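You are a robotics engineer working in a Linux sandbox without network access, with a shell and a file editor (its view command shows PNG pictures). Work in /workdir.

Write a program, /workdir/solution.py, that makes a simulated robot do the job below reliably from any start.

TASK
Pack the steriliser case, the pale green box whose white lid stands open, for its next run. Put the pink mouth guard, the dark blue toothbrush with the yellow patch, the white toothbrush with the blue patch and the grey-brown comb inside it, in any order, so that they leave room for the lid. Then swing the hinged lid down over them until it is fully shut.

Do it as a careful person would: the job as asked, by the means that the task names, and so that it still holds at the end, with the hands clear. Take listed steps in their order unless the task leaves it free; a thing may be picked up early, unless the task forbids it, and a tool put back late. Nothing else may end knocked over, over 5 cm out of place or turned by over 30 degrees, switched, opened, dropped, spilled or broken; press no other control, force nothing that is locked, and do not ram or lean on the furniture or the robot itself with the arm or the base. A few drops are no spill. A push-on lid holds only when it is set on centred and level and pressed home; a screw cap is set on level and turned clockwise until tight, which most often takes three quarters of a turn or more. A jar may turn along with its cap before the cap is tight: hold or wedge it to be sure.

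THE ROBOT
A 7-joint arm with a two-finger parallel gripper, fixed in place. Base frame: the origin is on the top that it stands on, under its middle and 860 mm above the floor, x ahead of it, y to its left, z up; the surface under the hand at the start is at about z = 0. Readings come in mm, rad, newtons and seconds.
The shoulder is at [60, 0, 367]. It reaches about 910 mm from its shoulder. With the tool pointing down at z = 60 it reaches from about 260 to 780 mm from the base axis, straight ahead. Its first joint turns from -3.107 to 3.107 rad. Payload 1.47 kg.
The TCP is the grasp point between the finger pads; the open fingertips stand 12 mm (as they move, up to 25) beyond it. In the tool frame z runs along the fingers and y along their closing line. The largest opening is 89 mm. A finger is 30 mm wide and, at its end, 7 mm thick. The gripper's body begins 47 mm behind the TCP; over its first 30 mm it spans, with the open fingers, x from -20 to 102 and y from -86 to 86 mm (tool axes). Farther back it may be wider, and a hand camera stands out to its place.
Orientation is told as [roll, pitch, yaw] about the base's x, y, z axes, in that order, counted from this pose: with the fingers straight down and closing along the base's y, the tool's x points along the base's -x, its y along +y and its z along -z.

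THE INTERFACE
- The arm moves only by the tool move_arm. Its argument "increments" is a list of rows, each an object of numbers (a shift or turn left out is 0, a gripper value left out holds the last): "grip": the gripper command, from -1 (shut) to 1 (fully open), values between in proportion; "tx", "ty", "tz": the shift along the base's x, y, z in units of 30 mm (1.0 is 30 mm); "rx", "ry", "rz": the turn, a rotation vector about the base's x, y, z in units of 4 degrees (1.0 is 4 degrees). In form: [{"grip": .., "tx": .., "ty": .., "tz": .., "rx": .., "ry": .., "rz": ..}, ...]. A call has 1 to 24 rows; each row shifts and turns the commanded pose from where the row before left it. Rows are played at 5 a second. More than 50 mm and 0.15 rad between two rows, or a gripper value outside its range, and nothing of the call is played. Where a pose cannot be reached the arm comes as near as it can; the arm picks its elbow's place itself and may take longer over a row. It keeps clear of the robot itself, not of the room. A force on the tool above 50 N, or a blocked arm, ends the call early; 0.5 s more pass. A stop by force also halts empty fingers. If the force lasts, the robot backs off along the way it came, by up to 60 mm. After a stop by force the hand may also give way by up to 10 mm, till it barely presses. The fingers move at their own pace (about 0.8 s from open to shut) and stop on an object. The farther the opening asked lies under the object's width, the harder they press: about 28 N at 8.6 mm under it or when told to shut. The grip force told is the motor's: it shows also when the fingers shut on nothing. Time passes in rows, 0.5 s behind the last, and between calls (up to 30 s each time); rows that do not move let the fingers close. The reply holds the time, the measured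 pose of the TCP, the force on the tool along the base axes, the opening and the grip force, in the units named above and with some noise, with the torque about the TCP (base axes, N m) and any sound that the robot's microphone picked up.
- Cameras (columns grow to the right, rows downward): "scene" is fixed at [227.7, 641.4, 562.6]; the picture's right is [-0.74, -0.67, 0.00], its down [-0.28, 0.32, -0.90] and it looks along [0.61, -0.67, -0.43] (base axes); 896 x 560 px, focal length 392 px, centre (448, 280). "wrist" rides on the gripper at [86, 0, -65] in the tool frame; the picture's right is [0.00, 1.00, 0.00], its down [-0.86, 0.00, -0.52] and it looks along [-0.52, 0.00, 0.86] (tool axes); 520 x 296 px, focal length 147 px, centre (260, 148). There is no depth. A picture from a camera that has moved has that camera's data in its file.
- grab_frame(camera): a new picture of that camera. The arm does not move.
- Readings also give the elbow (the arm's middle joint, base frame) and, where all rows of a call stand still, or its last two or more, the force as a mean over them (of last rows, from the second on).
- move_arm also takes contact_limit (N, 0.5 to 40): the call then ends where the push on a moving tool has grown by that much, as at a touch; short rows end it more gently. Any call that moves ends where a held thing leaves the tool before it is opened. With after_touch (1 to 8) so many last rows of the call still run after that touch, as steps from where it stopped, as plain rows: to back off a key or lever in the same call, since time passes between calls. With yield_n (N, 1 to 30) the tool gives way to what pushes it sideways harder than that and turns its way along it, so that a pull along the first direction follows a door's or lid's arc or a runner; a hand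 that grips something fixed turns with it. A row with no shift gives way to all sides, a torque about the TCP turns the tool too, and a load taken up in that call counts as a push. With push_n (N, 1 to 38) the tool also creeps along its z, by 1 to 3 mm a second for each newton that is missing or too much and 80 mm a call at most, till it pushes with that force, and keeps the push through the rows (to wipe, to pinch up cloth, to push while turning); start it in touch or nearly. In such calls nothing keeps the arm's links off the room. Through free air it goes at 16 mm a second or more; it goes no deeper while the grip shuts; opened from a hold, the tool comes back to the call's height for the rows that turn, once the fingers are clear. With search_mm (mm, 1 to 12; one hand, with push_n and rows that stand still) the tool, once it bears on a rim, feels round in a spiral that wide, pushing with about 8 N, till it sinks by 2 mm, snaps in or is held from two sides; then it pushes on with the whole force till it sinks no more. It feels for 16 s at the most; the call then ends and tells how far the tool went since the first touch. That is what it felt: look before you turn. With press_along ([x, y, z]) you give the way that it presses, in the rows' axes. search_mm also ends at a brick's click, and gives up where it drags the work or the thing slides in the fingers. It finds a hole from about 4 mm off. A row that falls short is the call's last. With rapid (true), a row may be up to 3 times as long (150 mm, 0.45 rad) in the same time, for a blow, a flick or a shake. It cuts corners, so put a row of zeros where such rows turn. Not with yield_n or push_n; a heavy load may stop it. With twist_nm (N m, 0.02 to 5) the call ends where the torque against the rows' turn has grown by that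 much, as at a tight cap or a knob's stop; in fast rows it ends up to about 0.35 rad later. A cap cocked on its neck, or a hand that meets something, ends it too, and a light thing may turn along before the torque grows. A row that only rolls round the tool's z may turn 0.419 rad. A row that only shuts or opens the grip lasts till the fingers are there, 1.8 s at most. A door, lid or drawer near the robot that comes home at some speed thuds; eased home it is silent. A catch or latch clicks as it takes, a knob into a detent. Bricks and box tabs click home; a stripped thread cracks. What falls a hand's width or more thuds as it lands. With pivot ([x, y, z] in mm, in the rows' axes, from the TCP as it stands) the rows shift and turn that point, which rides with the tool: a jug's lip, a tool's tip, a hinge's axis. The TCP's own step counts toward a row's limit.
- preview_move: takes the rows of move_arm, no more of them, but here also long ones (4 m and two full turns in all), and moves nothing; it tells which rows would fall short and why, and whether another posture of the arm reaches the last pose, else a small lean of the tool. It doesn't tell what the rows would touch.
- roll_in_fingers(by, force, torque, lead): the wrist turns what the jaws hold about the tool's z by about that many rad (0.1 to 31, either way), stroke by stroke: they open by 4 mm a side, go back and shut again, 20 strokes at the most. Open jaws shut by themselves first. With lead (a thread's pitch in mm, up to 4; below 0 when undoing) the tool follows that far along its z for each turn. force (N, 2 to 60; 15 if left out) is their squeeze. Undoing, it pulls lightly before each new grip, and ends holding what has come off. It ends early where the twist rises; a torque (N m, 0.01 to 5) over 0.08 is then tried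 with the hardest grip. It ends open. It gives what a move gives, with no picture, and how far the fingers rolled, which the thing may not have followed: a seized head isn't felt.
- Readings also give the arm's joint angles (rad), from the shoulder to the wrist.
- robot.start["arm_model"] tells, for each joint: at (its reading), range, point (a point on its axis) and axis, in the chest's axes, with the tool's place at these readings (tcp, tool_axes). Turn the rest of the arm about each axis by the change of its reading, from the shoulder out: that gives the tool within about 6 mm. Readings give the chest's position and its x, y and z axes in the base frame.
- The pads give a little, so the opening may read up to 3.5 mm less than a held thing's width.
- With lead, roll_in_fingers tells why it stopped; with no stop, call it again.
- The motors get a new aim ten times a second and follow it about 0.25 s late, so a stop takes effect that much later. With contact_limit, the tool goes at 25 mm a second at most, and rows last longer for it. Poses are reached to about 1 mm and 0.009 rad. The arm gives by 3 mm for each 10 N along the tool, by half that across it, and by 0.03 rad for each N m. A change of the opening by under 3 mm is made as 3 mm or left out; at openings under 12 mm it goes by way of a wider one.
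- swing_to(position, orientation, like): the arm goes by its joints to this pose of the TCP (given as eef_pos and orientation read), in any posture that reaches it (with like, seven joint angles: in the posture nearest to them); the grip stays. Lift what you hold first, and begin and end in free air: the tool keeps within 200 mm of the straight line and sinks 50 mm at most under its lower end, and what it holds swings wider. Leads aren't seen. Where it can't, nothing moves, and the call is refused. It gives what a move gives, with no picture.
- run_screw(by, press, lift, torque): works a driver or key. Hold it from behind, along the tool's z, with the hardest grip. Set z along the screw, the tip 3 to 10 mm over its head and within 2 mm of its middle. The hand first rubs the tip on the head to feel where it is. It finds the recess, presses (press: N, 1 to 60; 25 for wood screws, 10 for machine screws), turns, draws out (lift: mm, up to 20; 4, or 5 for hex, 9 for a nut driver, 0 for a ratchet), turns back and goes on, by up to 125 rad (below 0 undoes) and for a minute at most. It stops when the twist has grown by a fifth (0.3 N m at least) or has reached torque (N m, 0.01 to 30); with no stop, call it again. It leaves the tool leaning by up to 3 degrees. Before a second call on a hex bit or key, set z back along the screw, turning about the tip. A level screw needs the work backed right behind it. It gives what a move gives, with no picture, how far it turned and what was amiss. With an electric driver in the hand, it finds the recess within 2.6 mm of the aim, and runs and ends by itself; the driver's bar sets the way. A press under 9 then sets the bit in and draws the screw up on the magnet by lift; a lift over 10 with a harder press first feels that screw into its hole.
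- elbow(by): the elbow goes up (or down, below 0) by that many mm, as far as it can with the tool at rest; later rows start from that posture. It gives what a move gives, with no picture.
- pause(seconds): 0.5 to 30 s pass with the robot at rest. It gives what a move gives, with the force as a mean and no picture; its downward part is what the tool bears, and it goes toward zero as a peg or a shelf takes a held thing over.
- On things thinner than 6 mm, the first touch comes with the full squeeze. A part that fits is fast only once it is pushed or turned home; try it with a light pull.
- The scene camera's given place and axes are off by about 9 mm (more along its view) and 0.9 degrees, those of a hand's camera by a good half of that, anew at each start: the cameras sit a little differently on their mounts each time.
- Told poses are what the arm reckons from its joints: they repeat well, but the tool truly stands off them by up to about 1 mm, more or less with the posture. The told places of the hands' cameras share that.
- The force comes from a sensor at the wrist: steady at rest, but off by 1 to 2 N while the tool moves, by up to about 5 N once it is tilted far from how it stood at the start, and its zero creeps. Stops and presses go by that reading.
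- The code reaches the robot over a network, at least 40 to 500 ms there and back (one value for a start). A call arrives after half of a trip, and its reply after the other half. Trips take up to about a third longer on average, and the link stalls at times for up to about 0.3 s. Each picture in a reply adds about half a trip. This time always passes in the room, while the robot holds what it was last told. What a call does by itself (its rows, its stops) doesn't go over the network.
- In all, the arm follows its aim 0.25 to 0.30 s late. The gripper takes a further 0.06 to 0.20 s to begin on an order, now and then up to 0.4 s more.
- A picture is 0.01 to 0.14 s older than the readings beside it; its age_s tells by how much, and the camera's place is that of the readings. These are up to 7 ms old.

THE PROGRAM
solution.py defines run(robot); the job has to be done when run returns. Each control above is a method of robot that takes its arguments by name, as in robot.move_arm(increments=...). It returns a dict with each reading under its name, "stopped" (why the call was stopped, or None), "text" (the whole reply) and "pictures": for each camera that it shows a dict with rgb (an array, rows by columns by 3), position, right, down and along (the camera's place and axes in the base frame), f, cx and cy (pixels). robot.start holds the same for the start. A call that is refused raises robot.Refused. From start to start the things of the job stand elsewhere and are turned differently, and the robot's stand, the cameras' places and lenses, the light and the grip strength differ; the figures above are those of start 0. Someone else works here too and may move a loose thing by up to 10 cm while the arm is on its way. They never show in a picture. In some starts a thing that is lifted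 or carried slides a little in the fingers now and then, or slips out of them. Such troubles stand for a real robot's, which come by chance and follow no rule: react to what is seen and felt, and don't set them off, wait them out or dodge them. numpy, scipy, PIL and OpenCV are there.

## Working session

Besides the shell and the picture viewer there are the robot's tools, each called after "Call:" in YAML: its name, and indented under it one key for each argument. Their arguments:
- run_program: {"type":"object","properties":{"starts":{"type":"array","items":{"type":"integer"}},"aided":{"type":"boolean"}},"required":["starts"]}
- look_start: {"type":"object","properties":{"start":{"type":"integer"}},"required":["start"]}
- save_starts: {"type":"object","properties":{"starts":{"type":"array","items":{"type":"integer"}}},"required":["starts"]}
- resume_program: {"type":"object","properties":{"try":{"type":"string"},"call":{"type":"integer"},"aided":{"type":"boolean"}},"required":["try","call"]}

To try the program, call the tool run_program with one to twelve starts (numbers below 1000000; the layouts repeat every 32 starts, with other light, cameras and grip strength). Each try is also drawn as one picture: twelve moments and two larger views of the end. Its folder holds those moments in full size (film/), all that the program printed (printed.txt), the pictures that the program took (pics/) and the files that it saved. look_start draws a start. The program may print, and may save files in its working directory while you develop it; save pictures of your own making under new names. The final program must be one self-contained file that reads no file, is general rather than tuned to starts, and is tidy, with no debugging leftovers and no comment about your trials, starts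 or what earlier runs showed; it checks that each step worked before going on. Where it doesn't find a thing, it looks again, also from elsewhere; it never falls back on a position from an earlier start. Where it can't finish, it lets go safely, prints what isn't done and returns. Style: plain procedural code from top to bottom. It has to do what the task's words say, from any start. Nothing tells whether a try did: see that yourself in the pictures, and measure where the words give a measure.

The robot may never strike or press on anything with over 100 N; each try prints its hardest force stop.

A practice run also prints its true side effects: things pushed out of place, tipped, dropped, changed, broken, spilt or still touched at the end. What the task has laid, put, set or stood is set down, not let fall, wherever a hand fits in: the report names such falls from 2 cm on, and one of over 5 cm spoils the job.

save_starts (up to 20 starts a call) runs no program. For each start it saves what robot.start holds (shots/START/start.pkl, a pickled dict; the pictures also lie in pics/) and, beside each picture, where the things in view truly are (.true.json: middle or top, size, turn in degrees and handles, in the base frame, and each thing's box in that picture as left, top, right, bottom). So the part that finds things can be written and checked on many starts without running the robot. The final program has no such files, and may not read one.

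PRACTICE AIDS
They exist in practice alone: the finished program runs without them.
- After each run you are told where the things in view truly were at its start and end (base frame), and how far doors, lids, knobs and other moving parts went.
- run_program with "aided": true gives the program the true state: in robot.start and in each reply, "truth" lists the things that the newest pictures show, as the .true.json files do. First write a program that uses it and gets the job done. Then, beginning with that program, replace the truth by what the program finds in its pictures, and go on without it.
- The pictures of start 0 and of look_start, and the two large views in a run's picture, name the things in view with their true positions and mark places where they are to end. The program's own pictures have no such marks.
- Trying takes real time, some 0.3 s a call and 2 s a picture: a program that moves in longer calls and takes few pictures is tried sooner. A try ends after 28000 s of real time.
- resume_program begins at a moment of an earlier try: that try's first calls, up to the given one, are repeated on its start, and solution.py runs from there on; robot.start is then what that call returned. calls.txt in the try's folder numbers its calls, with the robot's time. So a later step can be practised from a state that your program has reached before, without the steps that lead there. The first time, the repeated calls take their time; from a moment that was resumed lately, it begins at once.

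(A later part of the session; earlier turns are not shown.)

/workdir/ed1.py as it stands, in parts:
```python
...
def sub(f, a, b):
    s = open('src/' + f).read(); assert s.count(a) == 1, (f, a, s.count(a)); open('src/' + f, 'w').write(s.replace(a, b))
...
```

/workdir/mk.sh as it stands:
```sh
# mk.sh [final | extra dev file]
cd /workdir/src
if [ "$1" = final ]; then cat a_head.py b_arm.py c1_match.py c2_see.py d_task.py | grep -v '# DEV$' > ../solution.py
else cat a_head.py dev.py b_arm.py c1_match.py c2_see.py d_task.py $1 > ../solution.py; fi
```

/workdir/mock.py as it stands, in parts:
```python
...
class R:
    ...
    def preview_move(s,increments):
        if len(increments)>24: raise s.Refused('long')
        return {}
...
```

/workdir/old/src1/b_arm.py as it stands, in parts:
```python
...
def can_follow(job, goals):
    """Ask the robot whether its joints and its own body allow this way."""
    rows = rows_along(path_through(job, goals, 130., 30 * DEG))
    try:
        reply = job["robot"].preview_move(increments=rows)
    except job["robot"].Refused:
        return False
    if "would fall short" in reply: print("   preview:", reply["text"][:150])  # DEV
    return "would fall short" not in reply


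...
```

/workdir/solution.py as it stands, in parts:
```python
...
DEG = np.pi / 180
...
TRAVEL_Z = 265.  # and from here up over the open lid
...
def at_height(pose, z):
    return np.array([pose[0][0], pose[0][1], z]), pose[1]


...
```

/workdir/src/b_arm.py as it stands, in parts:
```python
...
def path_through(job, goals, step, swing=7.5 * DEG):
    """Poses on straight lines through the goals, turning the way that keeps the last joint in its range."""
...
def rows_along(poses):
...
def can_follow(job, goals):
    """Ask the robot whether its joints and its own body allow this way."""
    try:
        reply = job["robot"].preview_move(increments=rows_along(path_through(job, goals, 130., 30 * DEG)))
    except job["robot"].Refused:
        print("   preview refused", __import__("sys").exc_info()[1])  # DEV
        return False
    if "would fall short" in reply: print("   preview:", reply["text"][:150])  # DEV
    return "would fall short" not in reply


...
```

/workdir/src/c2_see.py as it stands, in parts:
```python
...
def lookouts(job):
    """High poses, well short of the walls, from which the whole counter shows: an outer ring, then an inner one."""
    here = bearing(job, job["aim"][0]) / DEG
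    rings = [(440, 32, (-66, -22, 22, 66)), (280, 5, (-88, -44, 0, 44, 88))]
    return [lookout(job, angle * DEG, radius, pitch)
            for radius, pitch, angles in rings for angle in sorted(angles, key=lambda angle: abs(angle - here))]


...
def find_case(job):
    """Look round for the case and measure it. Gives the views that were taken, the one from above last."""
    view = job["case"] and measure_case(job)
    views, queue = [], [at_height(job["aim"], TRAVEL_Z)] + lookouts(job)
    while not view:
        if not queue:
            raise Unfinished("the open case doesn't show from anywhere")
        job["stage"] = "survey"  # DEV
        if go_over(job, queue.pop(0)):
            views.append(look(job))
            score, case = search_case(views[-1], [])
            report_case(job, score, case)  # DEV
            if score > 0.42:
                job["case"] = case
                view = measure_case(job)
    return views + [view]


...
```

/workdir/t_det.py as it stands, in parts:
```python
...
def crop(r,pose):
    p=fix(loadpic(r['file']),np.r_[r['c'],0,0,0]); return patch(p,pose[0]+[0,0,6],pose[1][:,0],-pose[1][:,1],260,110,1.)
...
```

View /workdir/v/m.jpg

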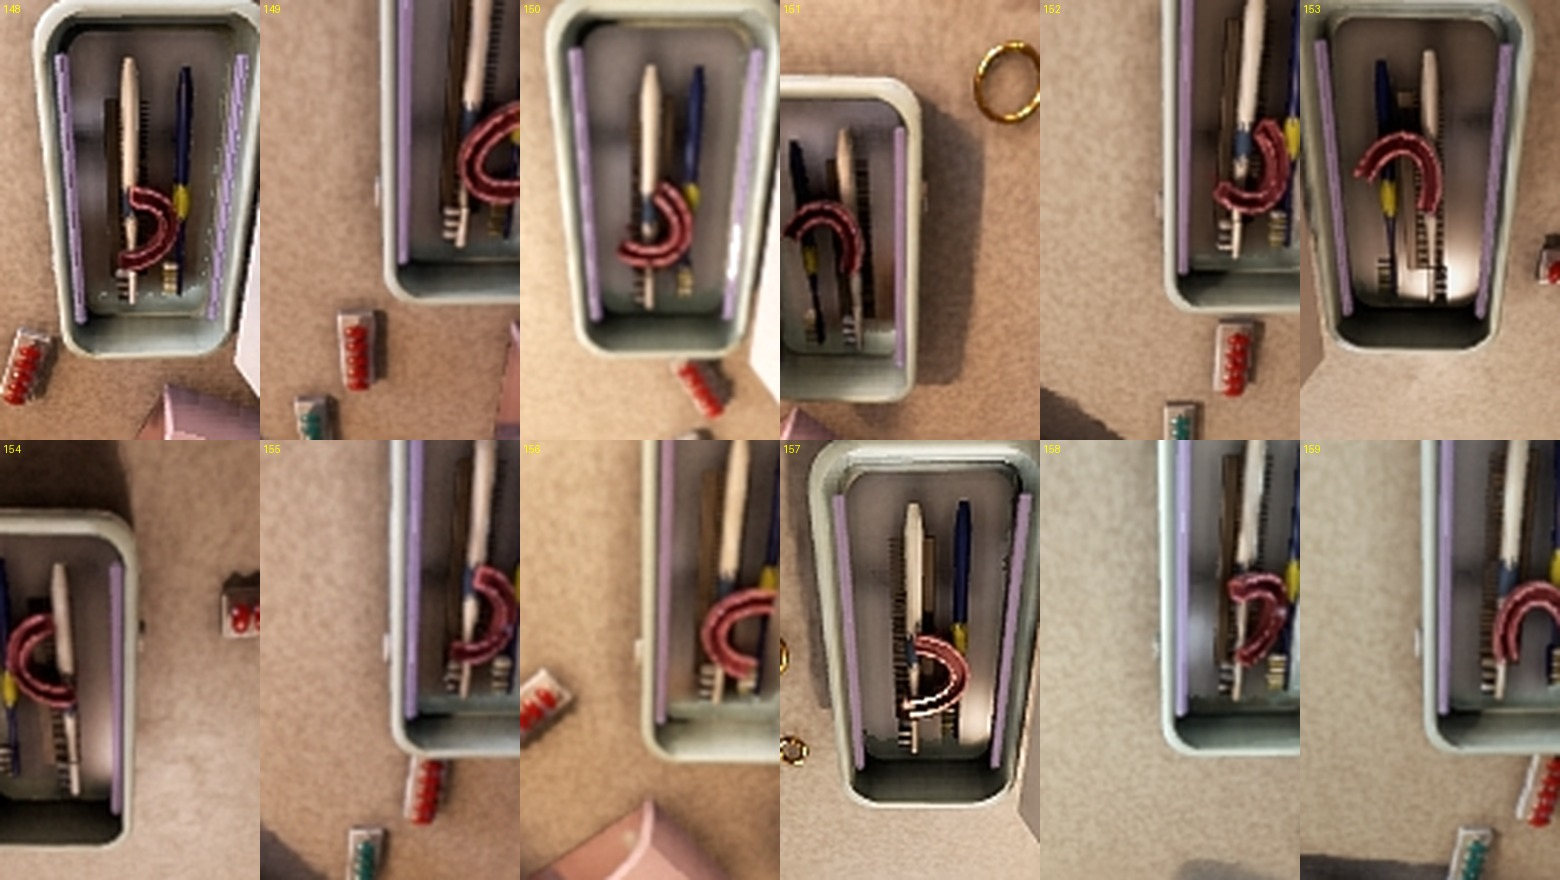

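```bash
cd /workdir && md5sum solution.py old/sol_033.py && cat src/c1_match.py | grep -v '# DEV$'
```

```text
117c7ced5b8795bfa8e0445d97fc60f7  solution.py
117c7ced5b8795bfa8e0445d97fc60f7  old/sol_033.py
# ---------------------------------------------------------------- what things look like
# A model is a list of cues. An edge cue is a line that should show as an edge. A band cue is a line that
# should have more of some quality than two lines beside it. A quality weighs log red, green, blue and grain.

RED, BLUE, YELLOW = np.array([1, -1, 0, 0]), np.array([-1, 0, 1, 0]), np.array([0, 1, -1, 0])
VIOLET, LIGHT, GRAIN = np.array([0.4, -1, 0.6, 0]), np.array([0.2, 0.3, 0.5, 0]), np.array([0, 0, 0, 1])


def edge(weight, *lines, gain=1.5):
    middles = np.vstack([(line[1:] + line[:-1]) / 2 for line in lines])
    along = unit(np.vstack([np.diff(line, axis=0) for line in lines]))
    return {"weight": weight, "gain": gain, "points": [middles, middles + along]}


def band(weight, quality, middle, one_side, other_side, allowance=0.):
    return {"weight": weight, "quality": quality.astype(np.float32), "allowance": allowance,
            "points": np.broadcast_arrays(middle, one_side, other_side)}


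def stripe(weight, quality, line, reach, allowance=0.):
    return band(weight, quality, line, line + reach * Y, line - reach * Y, allowance)


def along_x(first, last, y, z, count):
    return np.linspace((first, y, z), (last, y, z), count)


def both_sides(line):
    return line, line * [1, -1, 1]


def both_ends(line):
    return line, line * [-1, 1, 1]


def brush_model(end, handle, patch_on_handle, patch_on_ground):
    head, patch = along_x(7 - end, 22 - end, 0, 7, 3), along_x(-11, 3, 0, 7, 4)
    butt = along_x(end - 9, end - 4, 0, 6, 2)
    return [stripe(1, patch_on_ground, patch, 13),
            band(1, patch_on_handle, patch, (-31, 0, 6), (19, 0, 7)),
            stripe(1, handle, along_x(14, end - 12, 0, 7, 8), 12),
            stripe(0.4, handle, along_x(-50, -27, 0, 5, 4), 9),
            band(0.3, handle, butt, butt + 14 * X, butt + 14 * X),
            band(0.12, 1.2 * GRAIN, head, (-end - 6, 4, 7), (-end - 6, -4, 7), allowance=0.5),
            edge(1, *both_sides(along_x(10, end - 12, 6, 6, 8)), *both_sides(along_x(-52, -24, 3.5, 5, 4)))]


def comb_model():
    teeth, tips = along_x(-57, 57, -4, 4, 12), np.vstack(both_ends(np.linspace((58, -9, 4), (58, 1, 4), 2)))
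    beside = teeth + 26 * Y, teeth - 18 * Y
    beyond = (tips * [1.27, 1, 1],) * 2
    return [band(1.2, GRAIN / 1.6 - LIGHT / 0.6, teeth, *beside),
            band(0.8, GRAIN / 1.6 - LIGHT / 0.6, tips, *beyond),
            *[band(0.25, hue / 0.15, teeth, *beside, allowance=2.2) for hue in (RED, -RED, YELLOW, -YELLOW)],
            edge(1, *both_sides(along_x(-63, 63, 15, 4, 11))),
            edge(0.5, *both_ends(np.linspace((65, -14, 4), (65, 14, 4), 5))),
            edge(0.05, along_x(-63, 63, 6, 6, 9))]


def near_comb_model():
    """The comb from so near that its single teeth show."""
    teeth, tips = along_x(-58, 58, -11, 4, 12), np.vstack(both_ends(np.linspace((61, -9, 4), (61, 1, 4), 2)))
    return [edge(1.2, *[np.linspace(tooth - 3 * Y, tooth + 13 * Y, 3) for tooth in teeth], gain=3),
            edge(1.4, along_x(-63, 63, 15, 5, 11), along_x(-63, 63, 6, 6, 11), gain=3),
            edge(0.5, *both_ends(np.linspace((65, 6, 5), (65, 14, 5), 3)), gain=3),
            band(0.7, 1.5 * GRAIN, teeth, teeth - 9 * Y, teeth - 9 * Y),
            band(0.5, 1.5 * GRAIN, tips, tips * [1.17, 1, 1], tips * [1.17, 1, 1])]


def arch(half, count, z=8.):
    angles = np.linspace(6, 174, count) * DEG
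    return np.column_stack([half * np.cos(angles), (half + 12) * np.sin(angles) - 21, np.full(count, z)])


def guard_model():
    ends, crimson = arch(23.5, 2), RED / 0.35 - YELLOW / 0.7
    thirds = zip(*[np.split(arch(half, 15), 3) for half in (23.5, 37, 9)])
    return [*[band(0.8, crimson, *third) for third in thirds],
            band(0.5, crimson, ends, ends - 12 * Y, ends - 12 * Y),
            edge(1, arch(30, 15), arch(16.5, 9))]


def rim_line(inset):
    """The case's rim with its rounded corners, that far inside its outer edge."""
    angles = np.linspace(0, 90, 5) * DEG
    corner = CASE_HALF - 25 + (25 - inset) * np.column_stack([np.cos(angles), np.sin(angles)])
    quarter = np.vstack([corner[0] * [[1, 0], [1, 0.5]], corner, corner[-1] * [[0.75, 1], [0.5, 1], [0.25, 1], [0, 1]]])
    half = np.vstack([quarter, quarter[-2::-1] * [-1, 1]])
    return np.pad(np.vstack([half, half[-2::-1] * [1, -1]]), ((0, 0), (0, 1)), constant_values=RIM_Z)


def case_model():
    tubes = both_sides(along_x(-80, 80, TUBE_Y, TUBE_Z, 9))
    ends = np.vstack(both_sides(along_x(-85, 85, TUBE_Y, TUBE_Z, 2)))
    return [stripe(1.5, VIOLET / 0.15, np.vstack(tubes), 9),
            band(0.4, VIOLET / 0.15, ends, ends * [1.15, 1, 1], ends * [1.15, 1, 1]),
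            band(0.5, -RED / 0.1, rim_line(3)[::2], rim_line(-7)[::2], rim_line(-7)[::2]),
            edge(1.5, rim_line(1)), edge(1, rim_line(WALL))]


def lid_model():
    side = np.linspace((CASE_HALF[0], -15, LID_THICK / 2), (CASE_HALF[0], 5 - LID_REACH, LID_THICK / 2), 9)
    return [edge(1, *both_ends(side)), *[edge(0.7, along_x(-105, 105, -LID_REACH, z, 13)) for z in (0, LID_THICK)]]


def fingers_model():
    """The outline of the open fingertips from the hand's camera, in the tool's frame."""
    lines = [((14, 51.5, 1), (14, 51.5, 10), 4), ((14, 51, 11), (14, 46.5, 11), 6),
             ((12, 45, 11), (-13, 45, 11), 9), ((-15, 45, 9), (-15, 45, -16), 9)]
    return [edge(1, *[side for line in lines for side in both_sides(np.linspace(*line))])]


MODELS = {
    "comb": [comb_model(), near_comb_model()],
    "blue toothbrush": [brush_model(82, BLUE / 0.55 - LIGHT / 1.5, YELLOW / 0.8, YELLOW / 0.4)],
    "white toothbrush": [brush_model(86, LIGHT / 0.3 + BLUE / 0.3, BLUE / 0.7 - LIGHT / 1.2, BLUE / 0.35)],
    "mouth guard": [guard_model()],
    "case": [case_model()],
    "lid": [lid_model()],
    "fingers": [fingers_model()],
}


# ---------------------------------------------------------------- matching models to pictures

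def camera_pose(picture):
    return np.array(picture["position"], float), np.column_stack([picture[axis] for axis in ("right", "down", "along")])


def blur(image, sigma):
    return cv2.GaussianBlur(image, (0, 0), sigma)


def make_view(picture, correction):
    """A picture made ready for matching: its qualities, and its edges' directions from coarse to fine."""
    rgb = np.asarray(picture["rgb"], np.float32)
    down, right = np.gradient(blur(rgb, 0.7), axis=(0, 1))
    doubled = np.dstack([(down ** 2 - right ** 2).mean(axis=2), (-2 * right * down).mean(axis=2)])
    edges = doubled / (2.2 * blur((right ** 2 + down ** 2).mean(axis=2), 2.) + 6)[..., None]
    logs = np.log(rgb + 12)
    grey = logs.mean(axis=2)
    grain = np.log(blur(np.abs(grey - blur(grey, 1.3)), 1.2) + 0.01)
    return {"pose": place_pose(camera_pose(picture), (correction, np.eye(3))), "f": picture["f"],
            "centre": np.float32([picture["cx"], picture["cy"]]) - 0.5, "free": np.ones(grey.shape, np.float32),
            "qualities": np.dstack([blur(logs, 0.6), grain]),
            "edges": [blur(edges, 3.5) * 2.6, blur(edges, 1.7) * 1.7, blur(edges, 0.7) * 1.15]}


def pixels_of(view, points):
    """Where points, given in the camera's frame, fall in its picture."""
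    return (points[..., :2] * (view["f"] / np.maximum(points[..., 2:], 1.)) + view["centre"]).astype(np.float32)


def sample(image, pixels):
    return cv2.remap(image, pixels, None, cv2.INTER_LINEAR)


def hiding(view, boxes):
    """The view with those parts of its picture left out that the boxes cover."""
    free = view["free"].copy()
    for pose, low, high in boxes:
        points = local_points(view["pose"], place_points(pose, box_points(low, high, 30.)))
        if (points[:, 2] > 10).any():
            cv2.fillConvexPoly(free, cv2.convexHull(np.int32(pixels_of(view, points[points[:, 2] > 10]).round())), 0.)
    return dict(view, free=free)


def without_hand(view, tool, opening):
    gap, tip = opening / 2 - 1, tip_reach(opening)
    parts = [((-16, gap, tip - 42), (16, gap + 12, tip)), ((-16, gap + 4, -60), (16, gap + 40, tip - 42)),
             ((-20, 0, -60), (22, 50, -41))]
    return hiding(view, [((tool[0], tool[1] * [1, side, 1]), low, high) for side in (1, -1) for low, high in parts])


def cue_fit(view, cue, origins, axes, level):
    """How well one cue holds at each of many poses, given in the camera's frame."""
    first, *others = [pixels_of(view, origins + np.float32(points) @ axes) for points in cue["points"]]
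    shown = np.array([sample(view["free"], pixels) for pixels in (first, *others)])
    free = shown[0] * (0.75 * shown[1:].max(axis=0) + 0.25 * shown[1:].min(axis=0))
    if "quality" in cue:
        middle, *sides = [sample(view["qualities"], pixels) @ cue["quality"] for pixels in (first, *others)]
        beside = np.where(shown[1:] < shown[1:].max(axis=0), -np.inf, sides).max(axis=0)
        fit = np.tanh(cue["allowance"] + middle - beside)
    else:
        (u, v), field = np.moveaxis(others[0] - first, 2, 0), sample(view["edges"][level], first)
        in_line = (field[..., 0] * (u * u - v * v) + field[..., 1] * 2 * u * v) / (u * u + v * v + 1e-9)
        fit = np.tanh(cue["gain"] * in_line)
    # What is hidden counts a little, as a poor fit.
    return np.average(free * np.maximum(fit, -0.5) + 0.25 * (1 - free), axis=1, weights=0.3 + 0.7 * free)


def match(view, name, poses, level):
    """How well a thing's best model fits the view at each of many poses: near 0 for chance, near 1 for a full fit."""
    origins = local_points(view["pose"], poses[0]).astype(np.float32)[:, None]
    axes = (poses[1].transpose(0, 2, 1) @ view["pose"][1]).astype(np.float32)
    scores = []
    for model in MODELS[name]:
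        misses = [(1 - cue_fit(view, cue, origins, axes, level)) ** 2 for cue in model]
        scores.append(1 - np.sqrt(np.average(misses, axis=0, weights=[cue["weight"] for cue in model])))
    return np.max(scores, axis=0)


def poses_of(states):
    """A state is x, y, z, yaw, pitch, roll and, for the case, the lid's angle."""
    return states[..., :3], Rotation.from_euler("ZYX", states[..., 3:6]).as_matrix()


def state_of(pose):
    return np.r_[pose[0], Rotation.from_matrix(pose[1]).as_euler("ZYX")]


def climb(rate, states, moves, rounds=18, tries=70):
    """Improve the states by random mixes of the moves, ever smaller. Gives (score, state), best first."""
    random = np.random.default_rng(0)
    states = np.array(states, float)
    for done in np.arange(rounds) / rounds:
        size = (len(states), tries, len(moves))
        mix = random.normal(size=size) * (random.random(size) < 0.6) * 0.04 ** done
        mix[:, 0] = 0
        variants = states[:, None] + mix @ moves
        scores = rate(variants.reshape(-1, states.shape[1]), int(3 * done)).reshape(-1, tries)
        states = variants[np.arange(len(states)), scores.argmax(axis=1)]
    return sorted(zip(scores.max(axis=1), states), key=score_of, reverse=True)


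def likely_states(view, name, z, count=14):
    """Rough level poses at the height z: the model is turned about each spot that looks like its first cue."""
    cue = MODELS[name][0][0]
    anchors = cue["points"][0][1::3]
    steps = np.arange(-600., 600, 3)
    grid = np.dstack([*np.meshgrid(steps, steps), np.full((len(steps),) * 2, z + anchors[0, 2])])
    grid += place_points(view["pose"], 400 * Z) * [1, 1, 0]
    pixels = pixels_of(view, local_points(view["pose"], grid))
    free, quality = sample(view["free"], pixels), sample(view["qualities"] @ cue["quality"], pixels)
    free = np.float32(free > 0.99)
    close, around = [blur(quality * free, sigma) / (blur(free, sigma) + 1e-4) for sigma in (1.6, 7)]
    peak = free * (close - around)
    peak *= peak == cv2.dilate(peak, np.ones((11, 11)))
    spots = grid.reshape(-1, 3)[np.argsort(-peak.ravel())[:min(100, 240 // len(anchors))]]
    yaws = np.arange(0, 360, 6) * DEG
    turned = np.array([np.r_[-turn(Z * yaw) @ anchor, yaw, 0, 0] for yaw in yaws for anchor in anchors])
    states = np.pad(spots, ((0, 0), (0, 3)))[:, None] + turned
    scores = match(view, name, poses_of(states.reshape(-1, 6)), 1).reshape(len(spots), -1)
    best = states[np.arange(len(spots)), scores.argmax(axis=1)]
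    return best[np.argsort(-scores.max(axis=1))[:count]]


def camera_correction(start, picture):
    """How far the hand's camera sits off its stated place, from where the open fingers show in two pictures."""
    first = start["pictures"]["wrist"]
    view = make_view(dict(first, rgb=np.maximum(first["rgb"], picture["rgb"])), np.zeros(3))
    tool = measured_pose(start)

    def rate(shifts, level):
        poses = tool[0] - shifts @ view["pose"][1].T, np.tile(tool[1], (len(shifts), 1, 1))
        return match(view, "fingers", poses, level)

    shifts = np.array(list(itertools.product(range(-12, 13, 2), range(-12, 13, 2), range(-27, 28, 3))))
    return climb(rate, shifts[np.argsort(-rate(shifts, 1))[:8]], 1.5 * np.eye(3))[0]


def fit_case(view, states, moves):
    """The best (score, case) near the states. The case rests on the counter, though perhaps tilted by its cord."""
    def rate(states, level):
        states[:, 2] = np.abs(states[:, 4:6]) @ (CASE_HALF - 10)
        states[:, 6] = np.minimum(states[:, 6], LID_STOP)
        origins, axes = poses_of(states)
        lids = origins + axes @ HINGE, axes @ Rotation.from_rotvec(-states[:, 6:] * X).as_matrix()
        return (0.75 * match(view, "case", (origins, axes), level) + 0.25 * match(view, "lid", lids, level)
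                - 0.002 * states[:, 2])

    best = [state for _, state in climb(rate, states, moves, 12, 50)[:3]]
    score, state = climb(lambda states, _: rate(states, 2), best, moves / 2, 30)[0]
    return score, {"state": state, "pose": poses_of(state), "lid": state[6]}


def search_case(view, known):
    """The best (score, case) anywhere in the view, with the hinge tried on either side."""
    rough = [np.r_[state, 101 * DEG] for state in likely_states(view, "case", 0., 6)]
    rough += [np.r_[case["state"][:6], lid * DEG] for case in known for lid in (101, 88, 75, 62)]
    states = [state + flip * np.eye(7)[3] for state in rough for flip in (0, np.pi)]
    return fit_case(view, states, np.diag([9., 9., 0., 5 * DEG, 1.5 * DEG, 1 * DEG, 5 * DEG]))


def fit_thing(view, name, states, ground, aslant):
    """(score, state) near each of the states. Only with aslant may the thing lean or lie above the ground."""
    def rate(states, level):
        states[:, 2] = np.maximum(states[:, 2], ground + 0.8 * np.abs(states[:, 4:6]) @ THINGS[name]["half"])
        raised = states[:, 2] - ground + np.abs(states[:, 4:6]).sum(axis=1) * THINGS[name]["half"][0]
        return match(view, name, poses_of(states), level) - 0.02 * np.log1p(raised)

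    moves = np.diag([7., 7., 0., 7 * DEG, 0., 0.])[[0, 1, 3]]
    fits = climb(rate, states, moves)
    tilts = np.eye(6)[4:] * 6 * DEG * unit(np.array(THINGS[name]["half"]))[:, None]
    for _, state in fits[:4] if aslant else []:
        nearer = np.r_[12 * unit(view["pose"][0] - state[:3]), 0, 0, 0]
        leaning = [state + rise * nearer + pitch * tilts[0]
                   for rise, pitch in ((0, 0), (1, -1), (1, 1), (3, -3), (3, 3))]
        fits += climb(rate, leaning, np.vstack([moves / 2, nearer, tilts]), 30, 50)
    return fits


def fit_held(view, name, pose):
    """The pose, in the tool's frame, of a held thing that may have slid along the pads or tipped between them."""
    def poses(states):
        turns = Rotation.from_rotvec(states[..., 2:] * Y).as_matrix()
        return PAD + turns @ (pose[0] - PAD) + states[..., :2] @ [np.cross(pose[1][:, 2], Y), Y], turns @ pose[1]

    def rate(states, level):
        return match(view, name, place_pose(view["tool"], poses(states)), level) - np.abs(states) @ [0.0025, 0.005, 0.5]

    return poses(climb(rate, [(slide, 0, 0) for slide in range(-30, 31, 10)], np.diag([5, 1, 4 * DEG]))[0][1])
```

```bash
cd /workdir && cat > last2.py <<'E'
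import sys, glob
from PIL import Image, ImageDraw
runs = sorted(glob.glob('runs/%s_start*' % sys.argv[1]))
M = Image.new('RGB', (4 * 390, 3 * 420))
for i, r in enumerate(runs):
    f = sorted(glob.glob(r + '/pics/*_wrist.png'))[-1]
    im = Image.open(f).convert('RGB').crop((175, 5, 345, 188)).resize((390, 420), Image.LANCZOS)
    ImageDraw.Draw(im).text((3, 3), r[-3:], fill=(255, 255, 0))
    M.paste(im, (i % 4 * 390, i // 4 * 420))
M.save('v/m.jpg', quality=92)
E
./py last2.py 033; tail -48 runs/033_start149/calls.txt | cut -c1-200; ls runs/033_start149/pics | tail -8
```

```text
91 196.0 s move_arm
92 197.8 s move_arm
93 197.9 s grab_frame
94 200.2 s preview_move
95 201.7 s move_arm
96 204.5 s move_arm
97 204.6 s grab_frame
98 205.7 s preview_move
99 211.8 s move_arm
100 211.9 s grab_frame
101 212.8 s preview_move
102 215.4 s move_arm
103 216.6 s move_arm
104 218.3 s move_arm
105 219.2 s move_arm
106 221.1 s move_arm
107 223.4 s move_arm
108 226.6 s preview_move
109 227.8 s move_arm
110 234.2 s move_arm
111 234.3 s grab_frame
112 241.8 s move_arm
113 247.4 s move_arm
114 248.6 s move_arm
115 249.8 s move_arm
116 251.8 s move_arm
117 251.9 s preview_move
118 256.0 s move_arm
119 257.4 s move_arm
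120 257.5 s grab_frame
121 259.3 s preview_move
122 260.4 s move_arm
123 260.4 s grab_frame
124 262.4 s move_arm
125 262.4 s preview_move
126 264.2 s move_arm
127 266.9 s move_arm
128 274.9 s move_arm
129 280.3 s move_arm
130 286.5 s move_arm
131 288.1 s move_arm
132 289.3 s move_arm
133 291.0 s move_arm
134 293.9 s move_arm
135 299.2 s move_arm
136 300.4 s move_arm
137 302.4 s move_arm
138 304.7 s move_arm
125_wrist.json
125_wrist.png
137_wrist.json
137_wrist.png
148_wrist.json
148_wrist.png
151_wrist.json
151_wrist.png
```

View /workdir/v/m.jpg

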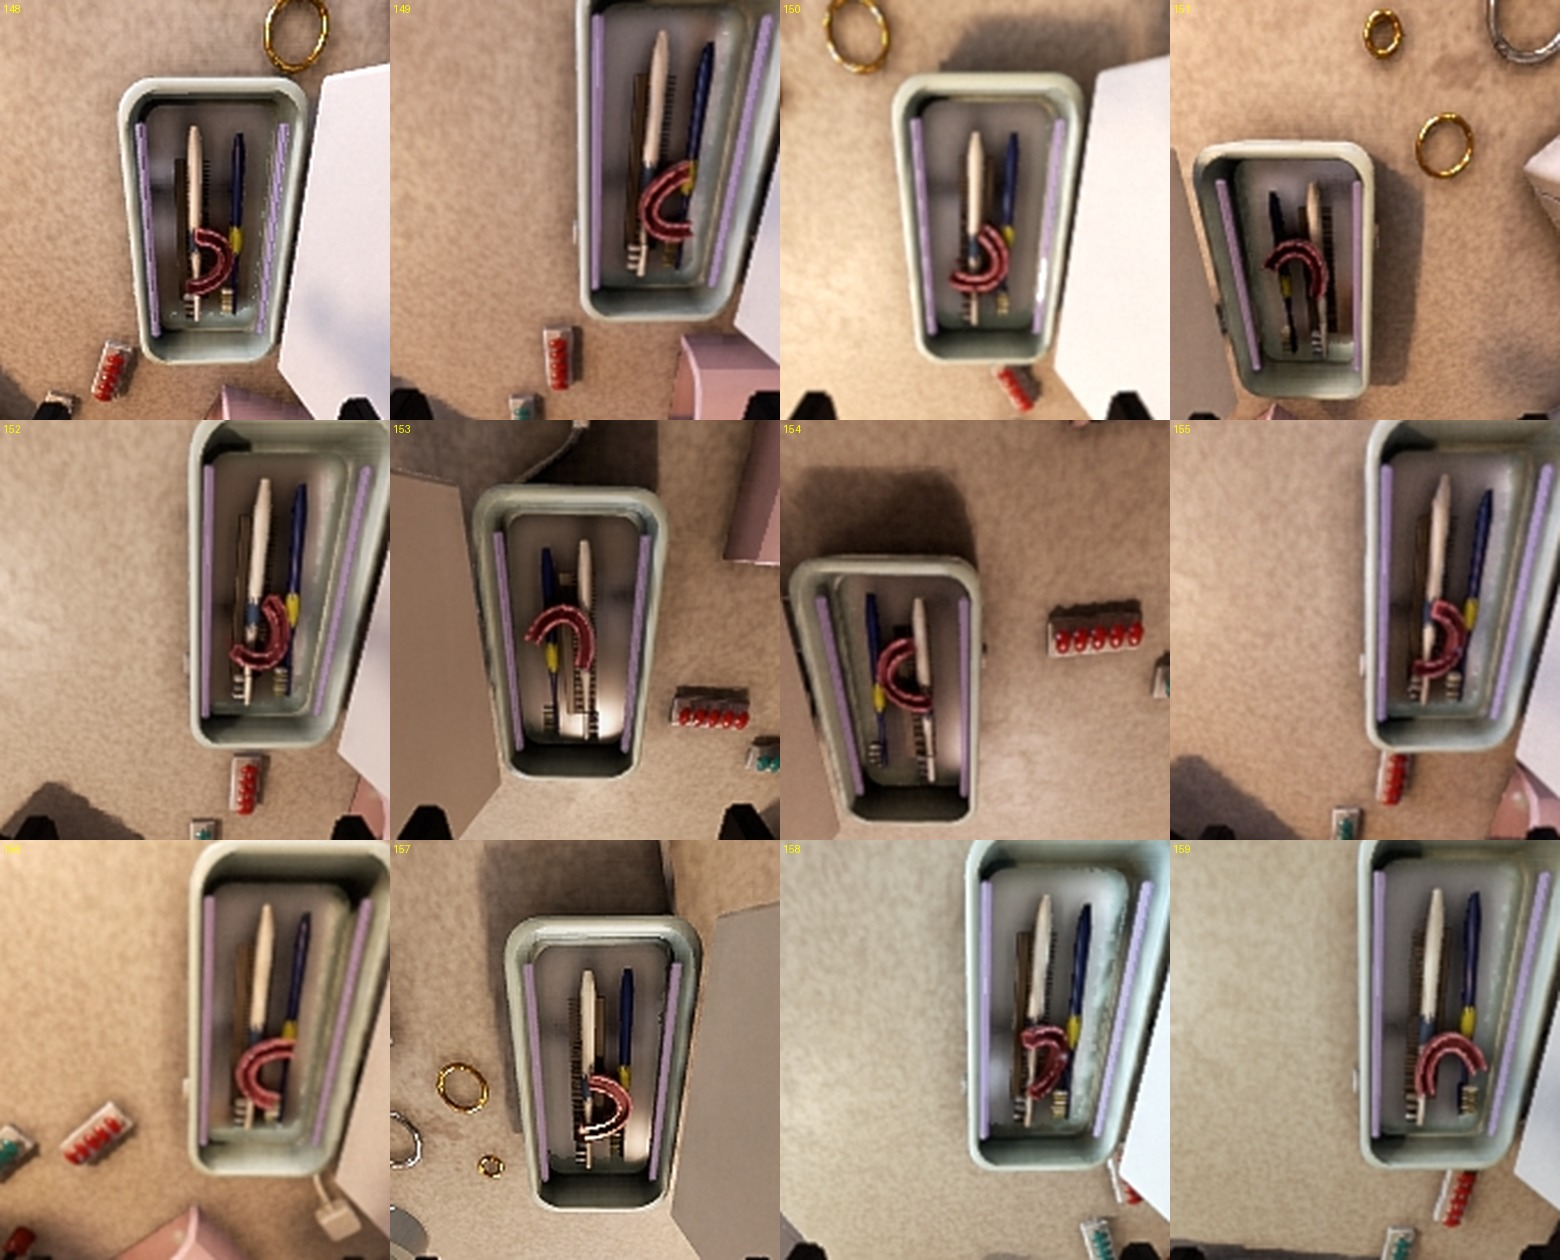

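```bash
cd /workdir; for r in runs/033_start1{48,49,50,51,52,53,54,55,56,57,58,59}; do echo $r $(head -7 $r/calls.txt | awk '{print $4}' | tr '\n' ' '); done; grep -h "preview refused" runs/032_start*/log.txt runs/032_start*/printed.txt 2>/dev/null | cut -c1-160 | sort | uniq -c; head -14 runs/032_start30/log.txt | cut -c1-170; grep -n -A1 "preview refused" runs/032_start30/log.txt | cut -c1-150 | head -40
```

```text
runs/033_start148 swing_to preview_move move_arm grab_frame preview_move move_arm grab_frame
runs/033_start149 swing_to preview_move move_arm grab_frame preview_move move_arm grab_frame
runs/033_start150 swing_to preview_move move_arm grab_frame preview_move move_arm grab_frame
runs/033_start151 swing_to preview_move move_arm grab_frame preview_move move_arm grab_frame
runs/033_start152 swing_to preview_move move_arm grab_frame preview_move move_arm grab_frame
runs/033_start153 swing_to preview_move move_arm grab_frame preview_move move_arm grab_frame
runs/033_start154 swing_to preview_move move_arm grab_frame preview_move move_arm grab_frame
runs/033_start155 swing_to preview_move move_arm grab_frame preview_move move_arm grab_frame
runs/033_start156 swing_to preview_move move_arm grab_frame preview_move move_arm grab_frame
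runs/033_start157 swing_to preview_move move_arm grab_frame preview_move move_arm grab_frame
runs/033_start158 swing_to preview_move move_arm grab_frame preview_move move_arm grab_frame
runs/033_start159 swing_to preview_move move_arm grab_frame preview_move move_arm grab_frame
     23    preview refused the rows must be a list of 1 to 24 entries
   t3 None p[263, -390, 265] e0.4 w88.8 F[0.1, 0.2, -0.2] q[-1.0, -0.1, -0.1, 2.4, -0.0, 0.7, 0.0]  
   preview refused the rows must be a list of 1 to 24 entries
   preview refused the rows must be a list of 1 to 24 entries
   preview refused the rows must be a list of 1 to 24 entries
   preview refused the rows must be a list of 1 to 24 entries
   t5 survey p[239, -402, 265] e0.4 w88.8 F[-0.4, 1.3, 0.0] q[-1.1, -0.2, -0.0, 2.8, -0.0, 0.1, 0.0]  
  camera 0.9 [  0.6  -3.7 -12.9]
  see#0 survey: case 0.65 [179, -438, 0] [113.3, 0.0, 0.2, 101.1] err [0, -2, 0] 1.0
   t8 case p[188, -433, 266] e0.6 w88.8 F[0.1, 0.2, 0.0] q[-1.1, 0.0, -0.2, 2.2, 0.0, 0.9, -0.1]  
  see#1 case: case 0.62 [178, -438, 0] [113.0, 0.0, -0.0, 100.9] err [0, -1, 0] 0.8
  see#1 case: white toothbrush 0.02 [336, -315, 6] [-45, 0, 0] err [1, 1, 0] t90
  see#1 case: blue toothbrush 0.21 [313, -386, 6] [-45, 0, 0] err [1, -3, 0] t90
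  see#1 case: comb 0.16 [476, -321, 3] [33, 0, 0] err [1, 0, 0] t0
  see#1 case: mouth guard 0.11 [129, -168, 6] [48, 0, 0] err [1, -1, 0] t0
2:   preview refused the rows must be a list of 1 to 24 entries
3:   preview refused the rows must be a list of 1 to 24 entries
4:   preview refused the rows must be a list of 1 to 24 entries
5:   preview refused the rows must be a list of 1 to 24 entries
6-   t5 survey p[239, -402, 265] e0.4 w88.8 F[-0.4, 1.3, 0.0] q[-1.1, -0.2, -0.0, 2.8, -0.0, 0.1, 0.0]  
--
174:   preview refused the rows must be a list of 1 to 24 entries
175-   t316 lid p[216, -422, 265] e0.1 w88.8 F[-0.4, 0.0, -0.1] q[-0.5, 0.0, -0.8, 2.2, 0.0, 0.9, -0.1]  
```

```bash
cd /workdir && cat ed1.py && cat > e_empty.py <<'E'
from ed1 import *
sub("b_arm.py", '''    try:
        reply = job["robot"].preview_move(increments=rows_along(path_through(job, goals, 130., 30 * DEG)))
''', '''    rows = rows_along(path_through(job, goals, 130., 30 * DEG))
    if not rows:
        return True
    try:
        reply = job["robot"].preview_move(increments=rows)
''')
sub("c2_see.py", 'views, queue = [], [at_height(job["aim"], TRAVEL_Z)] + lookouts(job)', 'views, queue = [], lookouts(job)')
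E
./py e_empty.py && sh mk.sh && (time ./py mock.py 0 2 6 7 12 21 25 27 30 2>&1 | tail -30 | cut -c1-160); sh mk.sh final; diff solution.py old/sol_033.py
```

```text
import re
def sub(f, a, b):
    s = open('src/' + f).read(); assert s.count(a) == 1, (f, a, s.count(a)); open('src/' + f, 'w').write(s.replace(a, b))
def func(f, name, new):
    s = open('src/' + f).read()
    m = re.search(r'^def %s\(.*?(?=^\S|\Z)' % name, s, re.S | re.M) if 0 else re.search(r'^def %s\(.*?\n(?=\n\n\S|\n*\Z)' % name, s, re.S | re.M)
    open('src/' + f, 'w').write(s[:m.start()] + new.strip('\n') + '\n' + s[m.end():])
The case is packed and its lid is shut.
0 sim 314 cpu 15 calls 112 looks 19
  grasp mouth guard ([3.0, -8.0], 60, 0, 0, 0, 'push', 0, 143) -5.8 twist 9
The case is packed and its lid is shut.
2 sim 305 cpu 16 calls 113 looks 21
  grasp mouth guard ([-3.0, -8.0], 120, 0, 0, 0, 'push', 0, 124) -5.6 twist 25
The case is packed and its lid is shut.
6 sim 296 cpu 16 calls 112 looks 20
  grasp mouth guard ([-21.0, -12.0], 75, 0, 0, -12, 'push', 0, 21) 24.3 twist -87
The case is packed and its lid is shut.
7 sim 288 cpu 16 calls 109 looks 20
  grasp mouth guard ([0.0, -21.0], 90, 3, -8, 0, 'push', 0, 22) 5.1 twist 8
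The case is packed and its lid is shut.
12 sim 297 cpu 16 calls 111 looks 19
  grasp mouth guard ([-1.0, -14.0], 105, 3, 0, 0, 'push', 0, 8) 1.2 twist 70
The case is packed and its lid is shut.
21 sim 291 cpu 15 calls 110 looks 20
  grasp mouth guard ([3.0, -8.0], 60, 0, 0, 0, 'push', 0, 14) -4.4 twist 90
The case is packed and its lid is shut.
25 sim 320 cpu 16 calls 112 looks 19
  grasp mouth guard ([21.0, -12.0], 105, 0, 32, 0, 'push', 0, 24) 13.7 twist 122
The case is packed and its lid is shut.
27 sim 282 cpu 17 calls 108 looks 19
  grasp mouth guard ([21.0, -12.0], 105, 3, 0, -3, 'push', 0, 11) 6.6 twist -86
The case is packed and its lid is shut.
30 sim 272 cpu 21 calls 108 looks 19
  grasp mouth guard ([-21.0, -12.0], 75, 3, -8, 0, 'push', 0, 17) 9.7 twist 18
319,321d318
<     rows = rows_along(path_through(job, goals, 130., 30 * DEG))
<     if not rows:
<         return True
323c320
<         reply = job["robot"].preview_move(increments=rows)
---
>         reply = job["robot"].preview_move(increments=rows_along(path_through(job, goals, 130., 30 * DEG)))
839c836
<     views, queue = [], lookouts(job)
---
>     views, queue = [], [at_height(job["aim"], TRAVEL_Z)] + lookouts(job)
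real	2m27.828s
user	2m23.784s
sys	0m3.722s
```

```bash
cd /workdir && sh mk.sh final && python3 -m py_compile solution.py && awk 'length>120' solution.py | wc -l; grep -c 'DEV\|"dev"\|stage\|truth\|pickle\|open(' solution.py; md5sum solution.py; cp solution.py old/sol_034.py; rm -rf old/src9; cp -r src old/src9
```

```text
0
0
5fde46acdfcae4dcbc1d660cb0dae57a  solution.py
```

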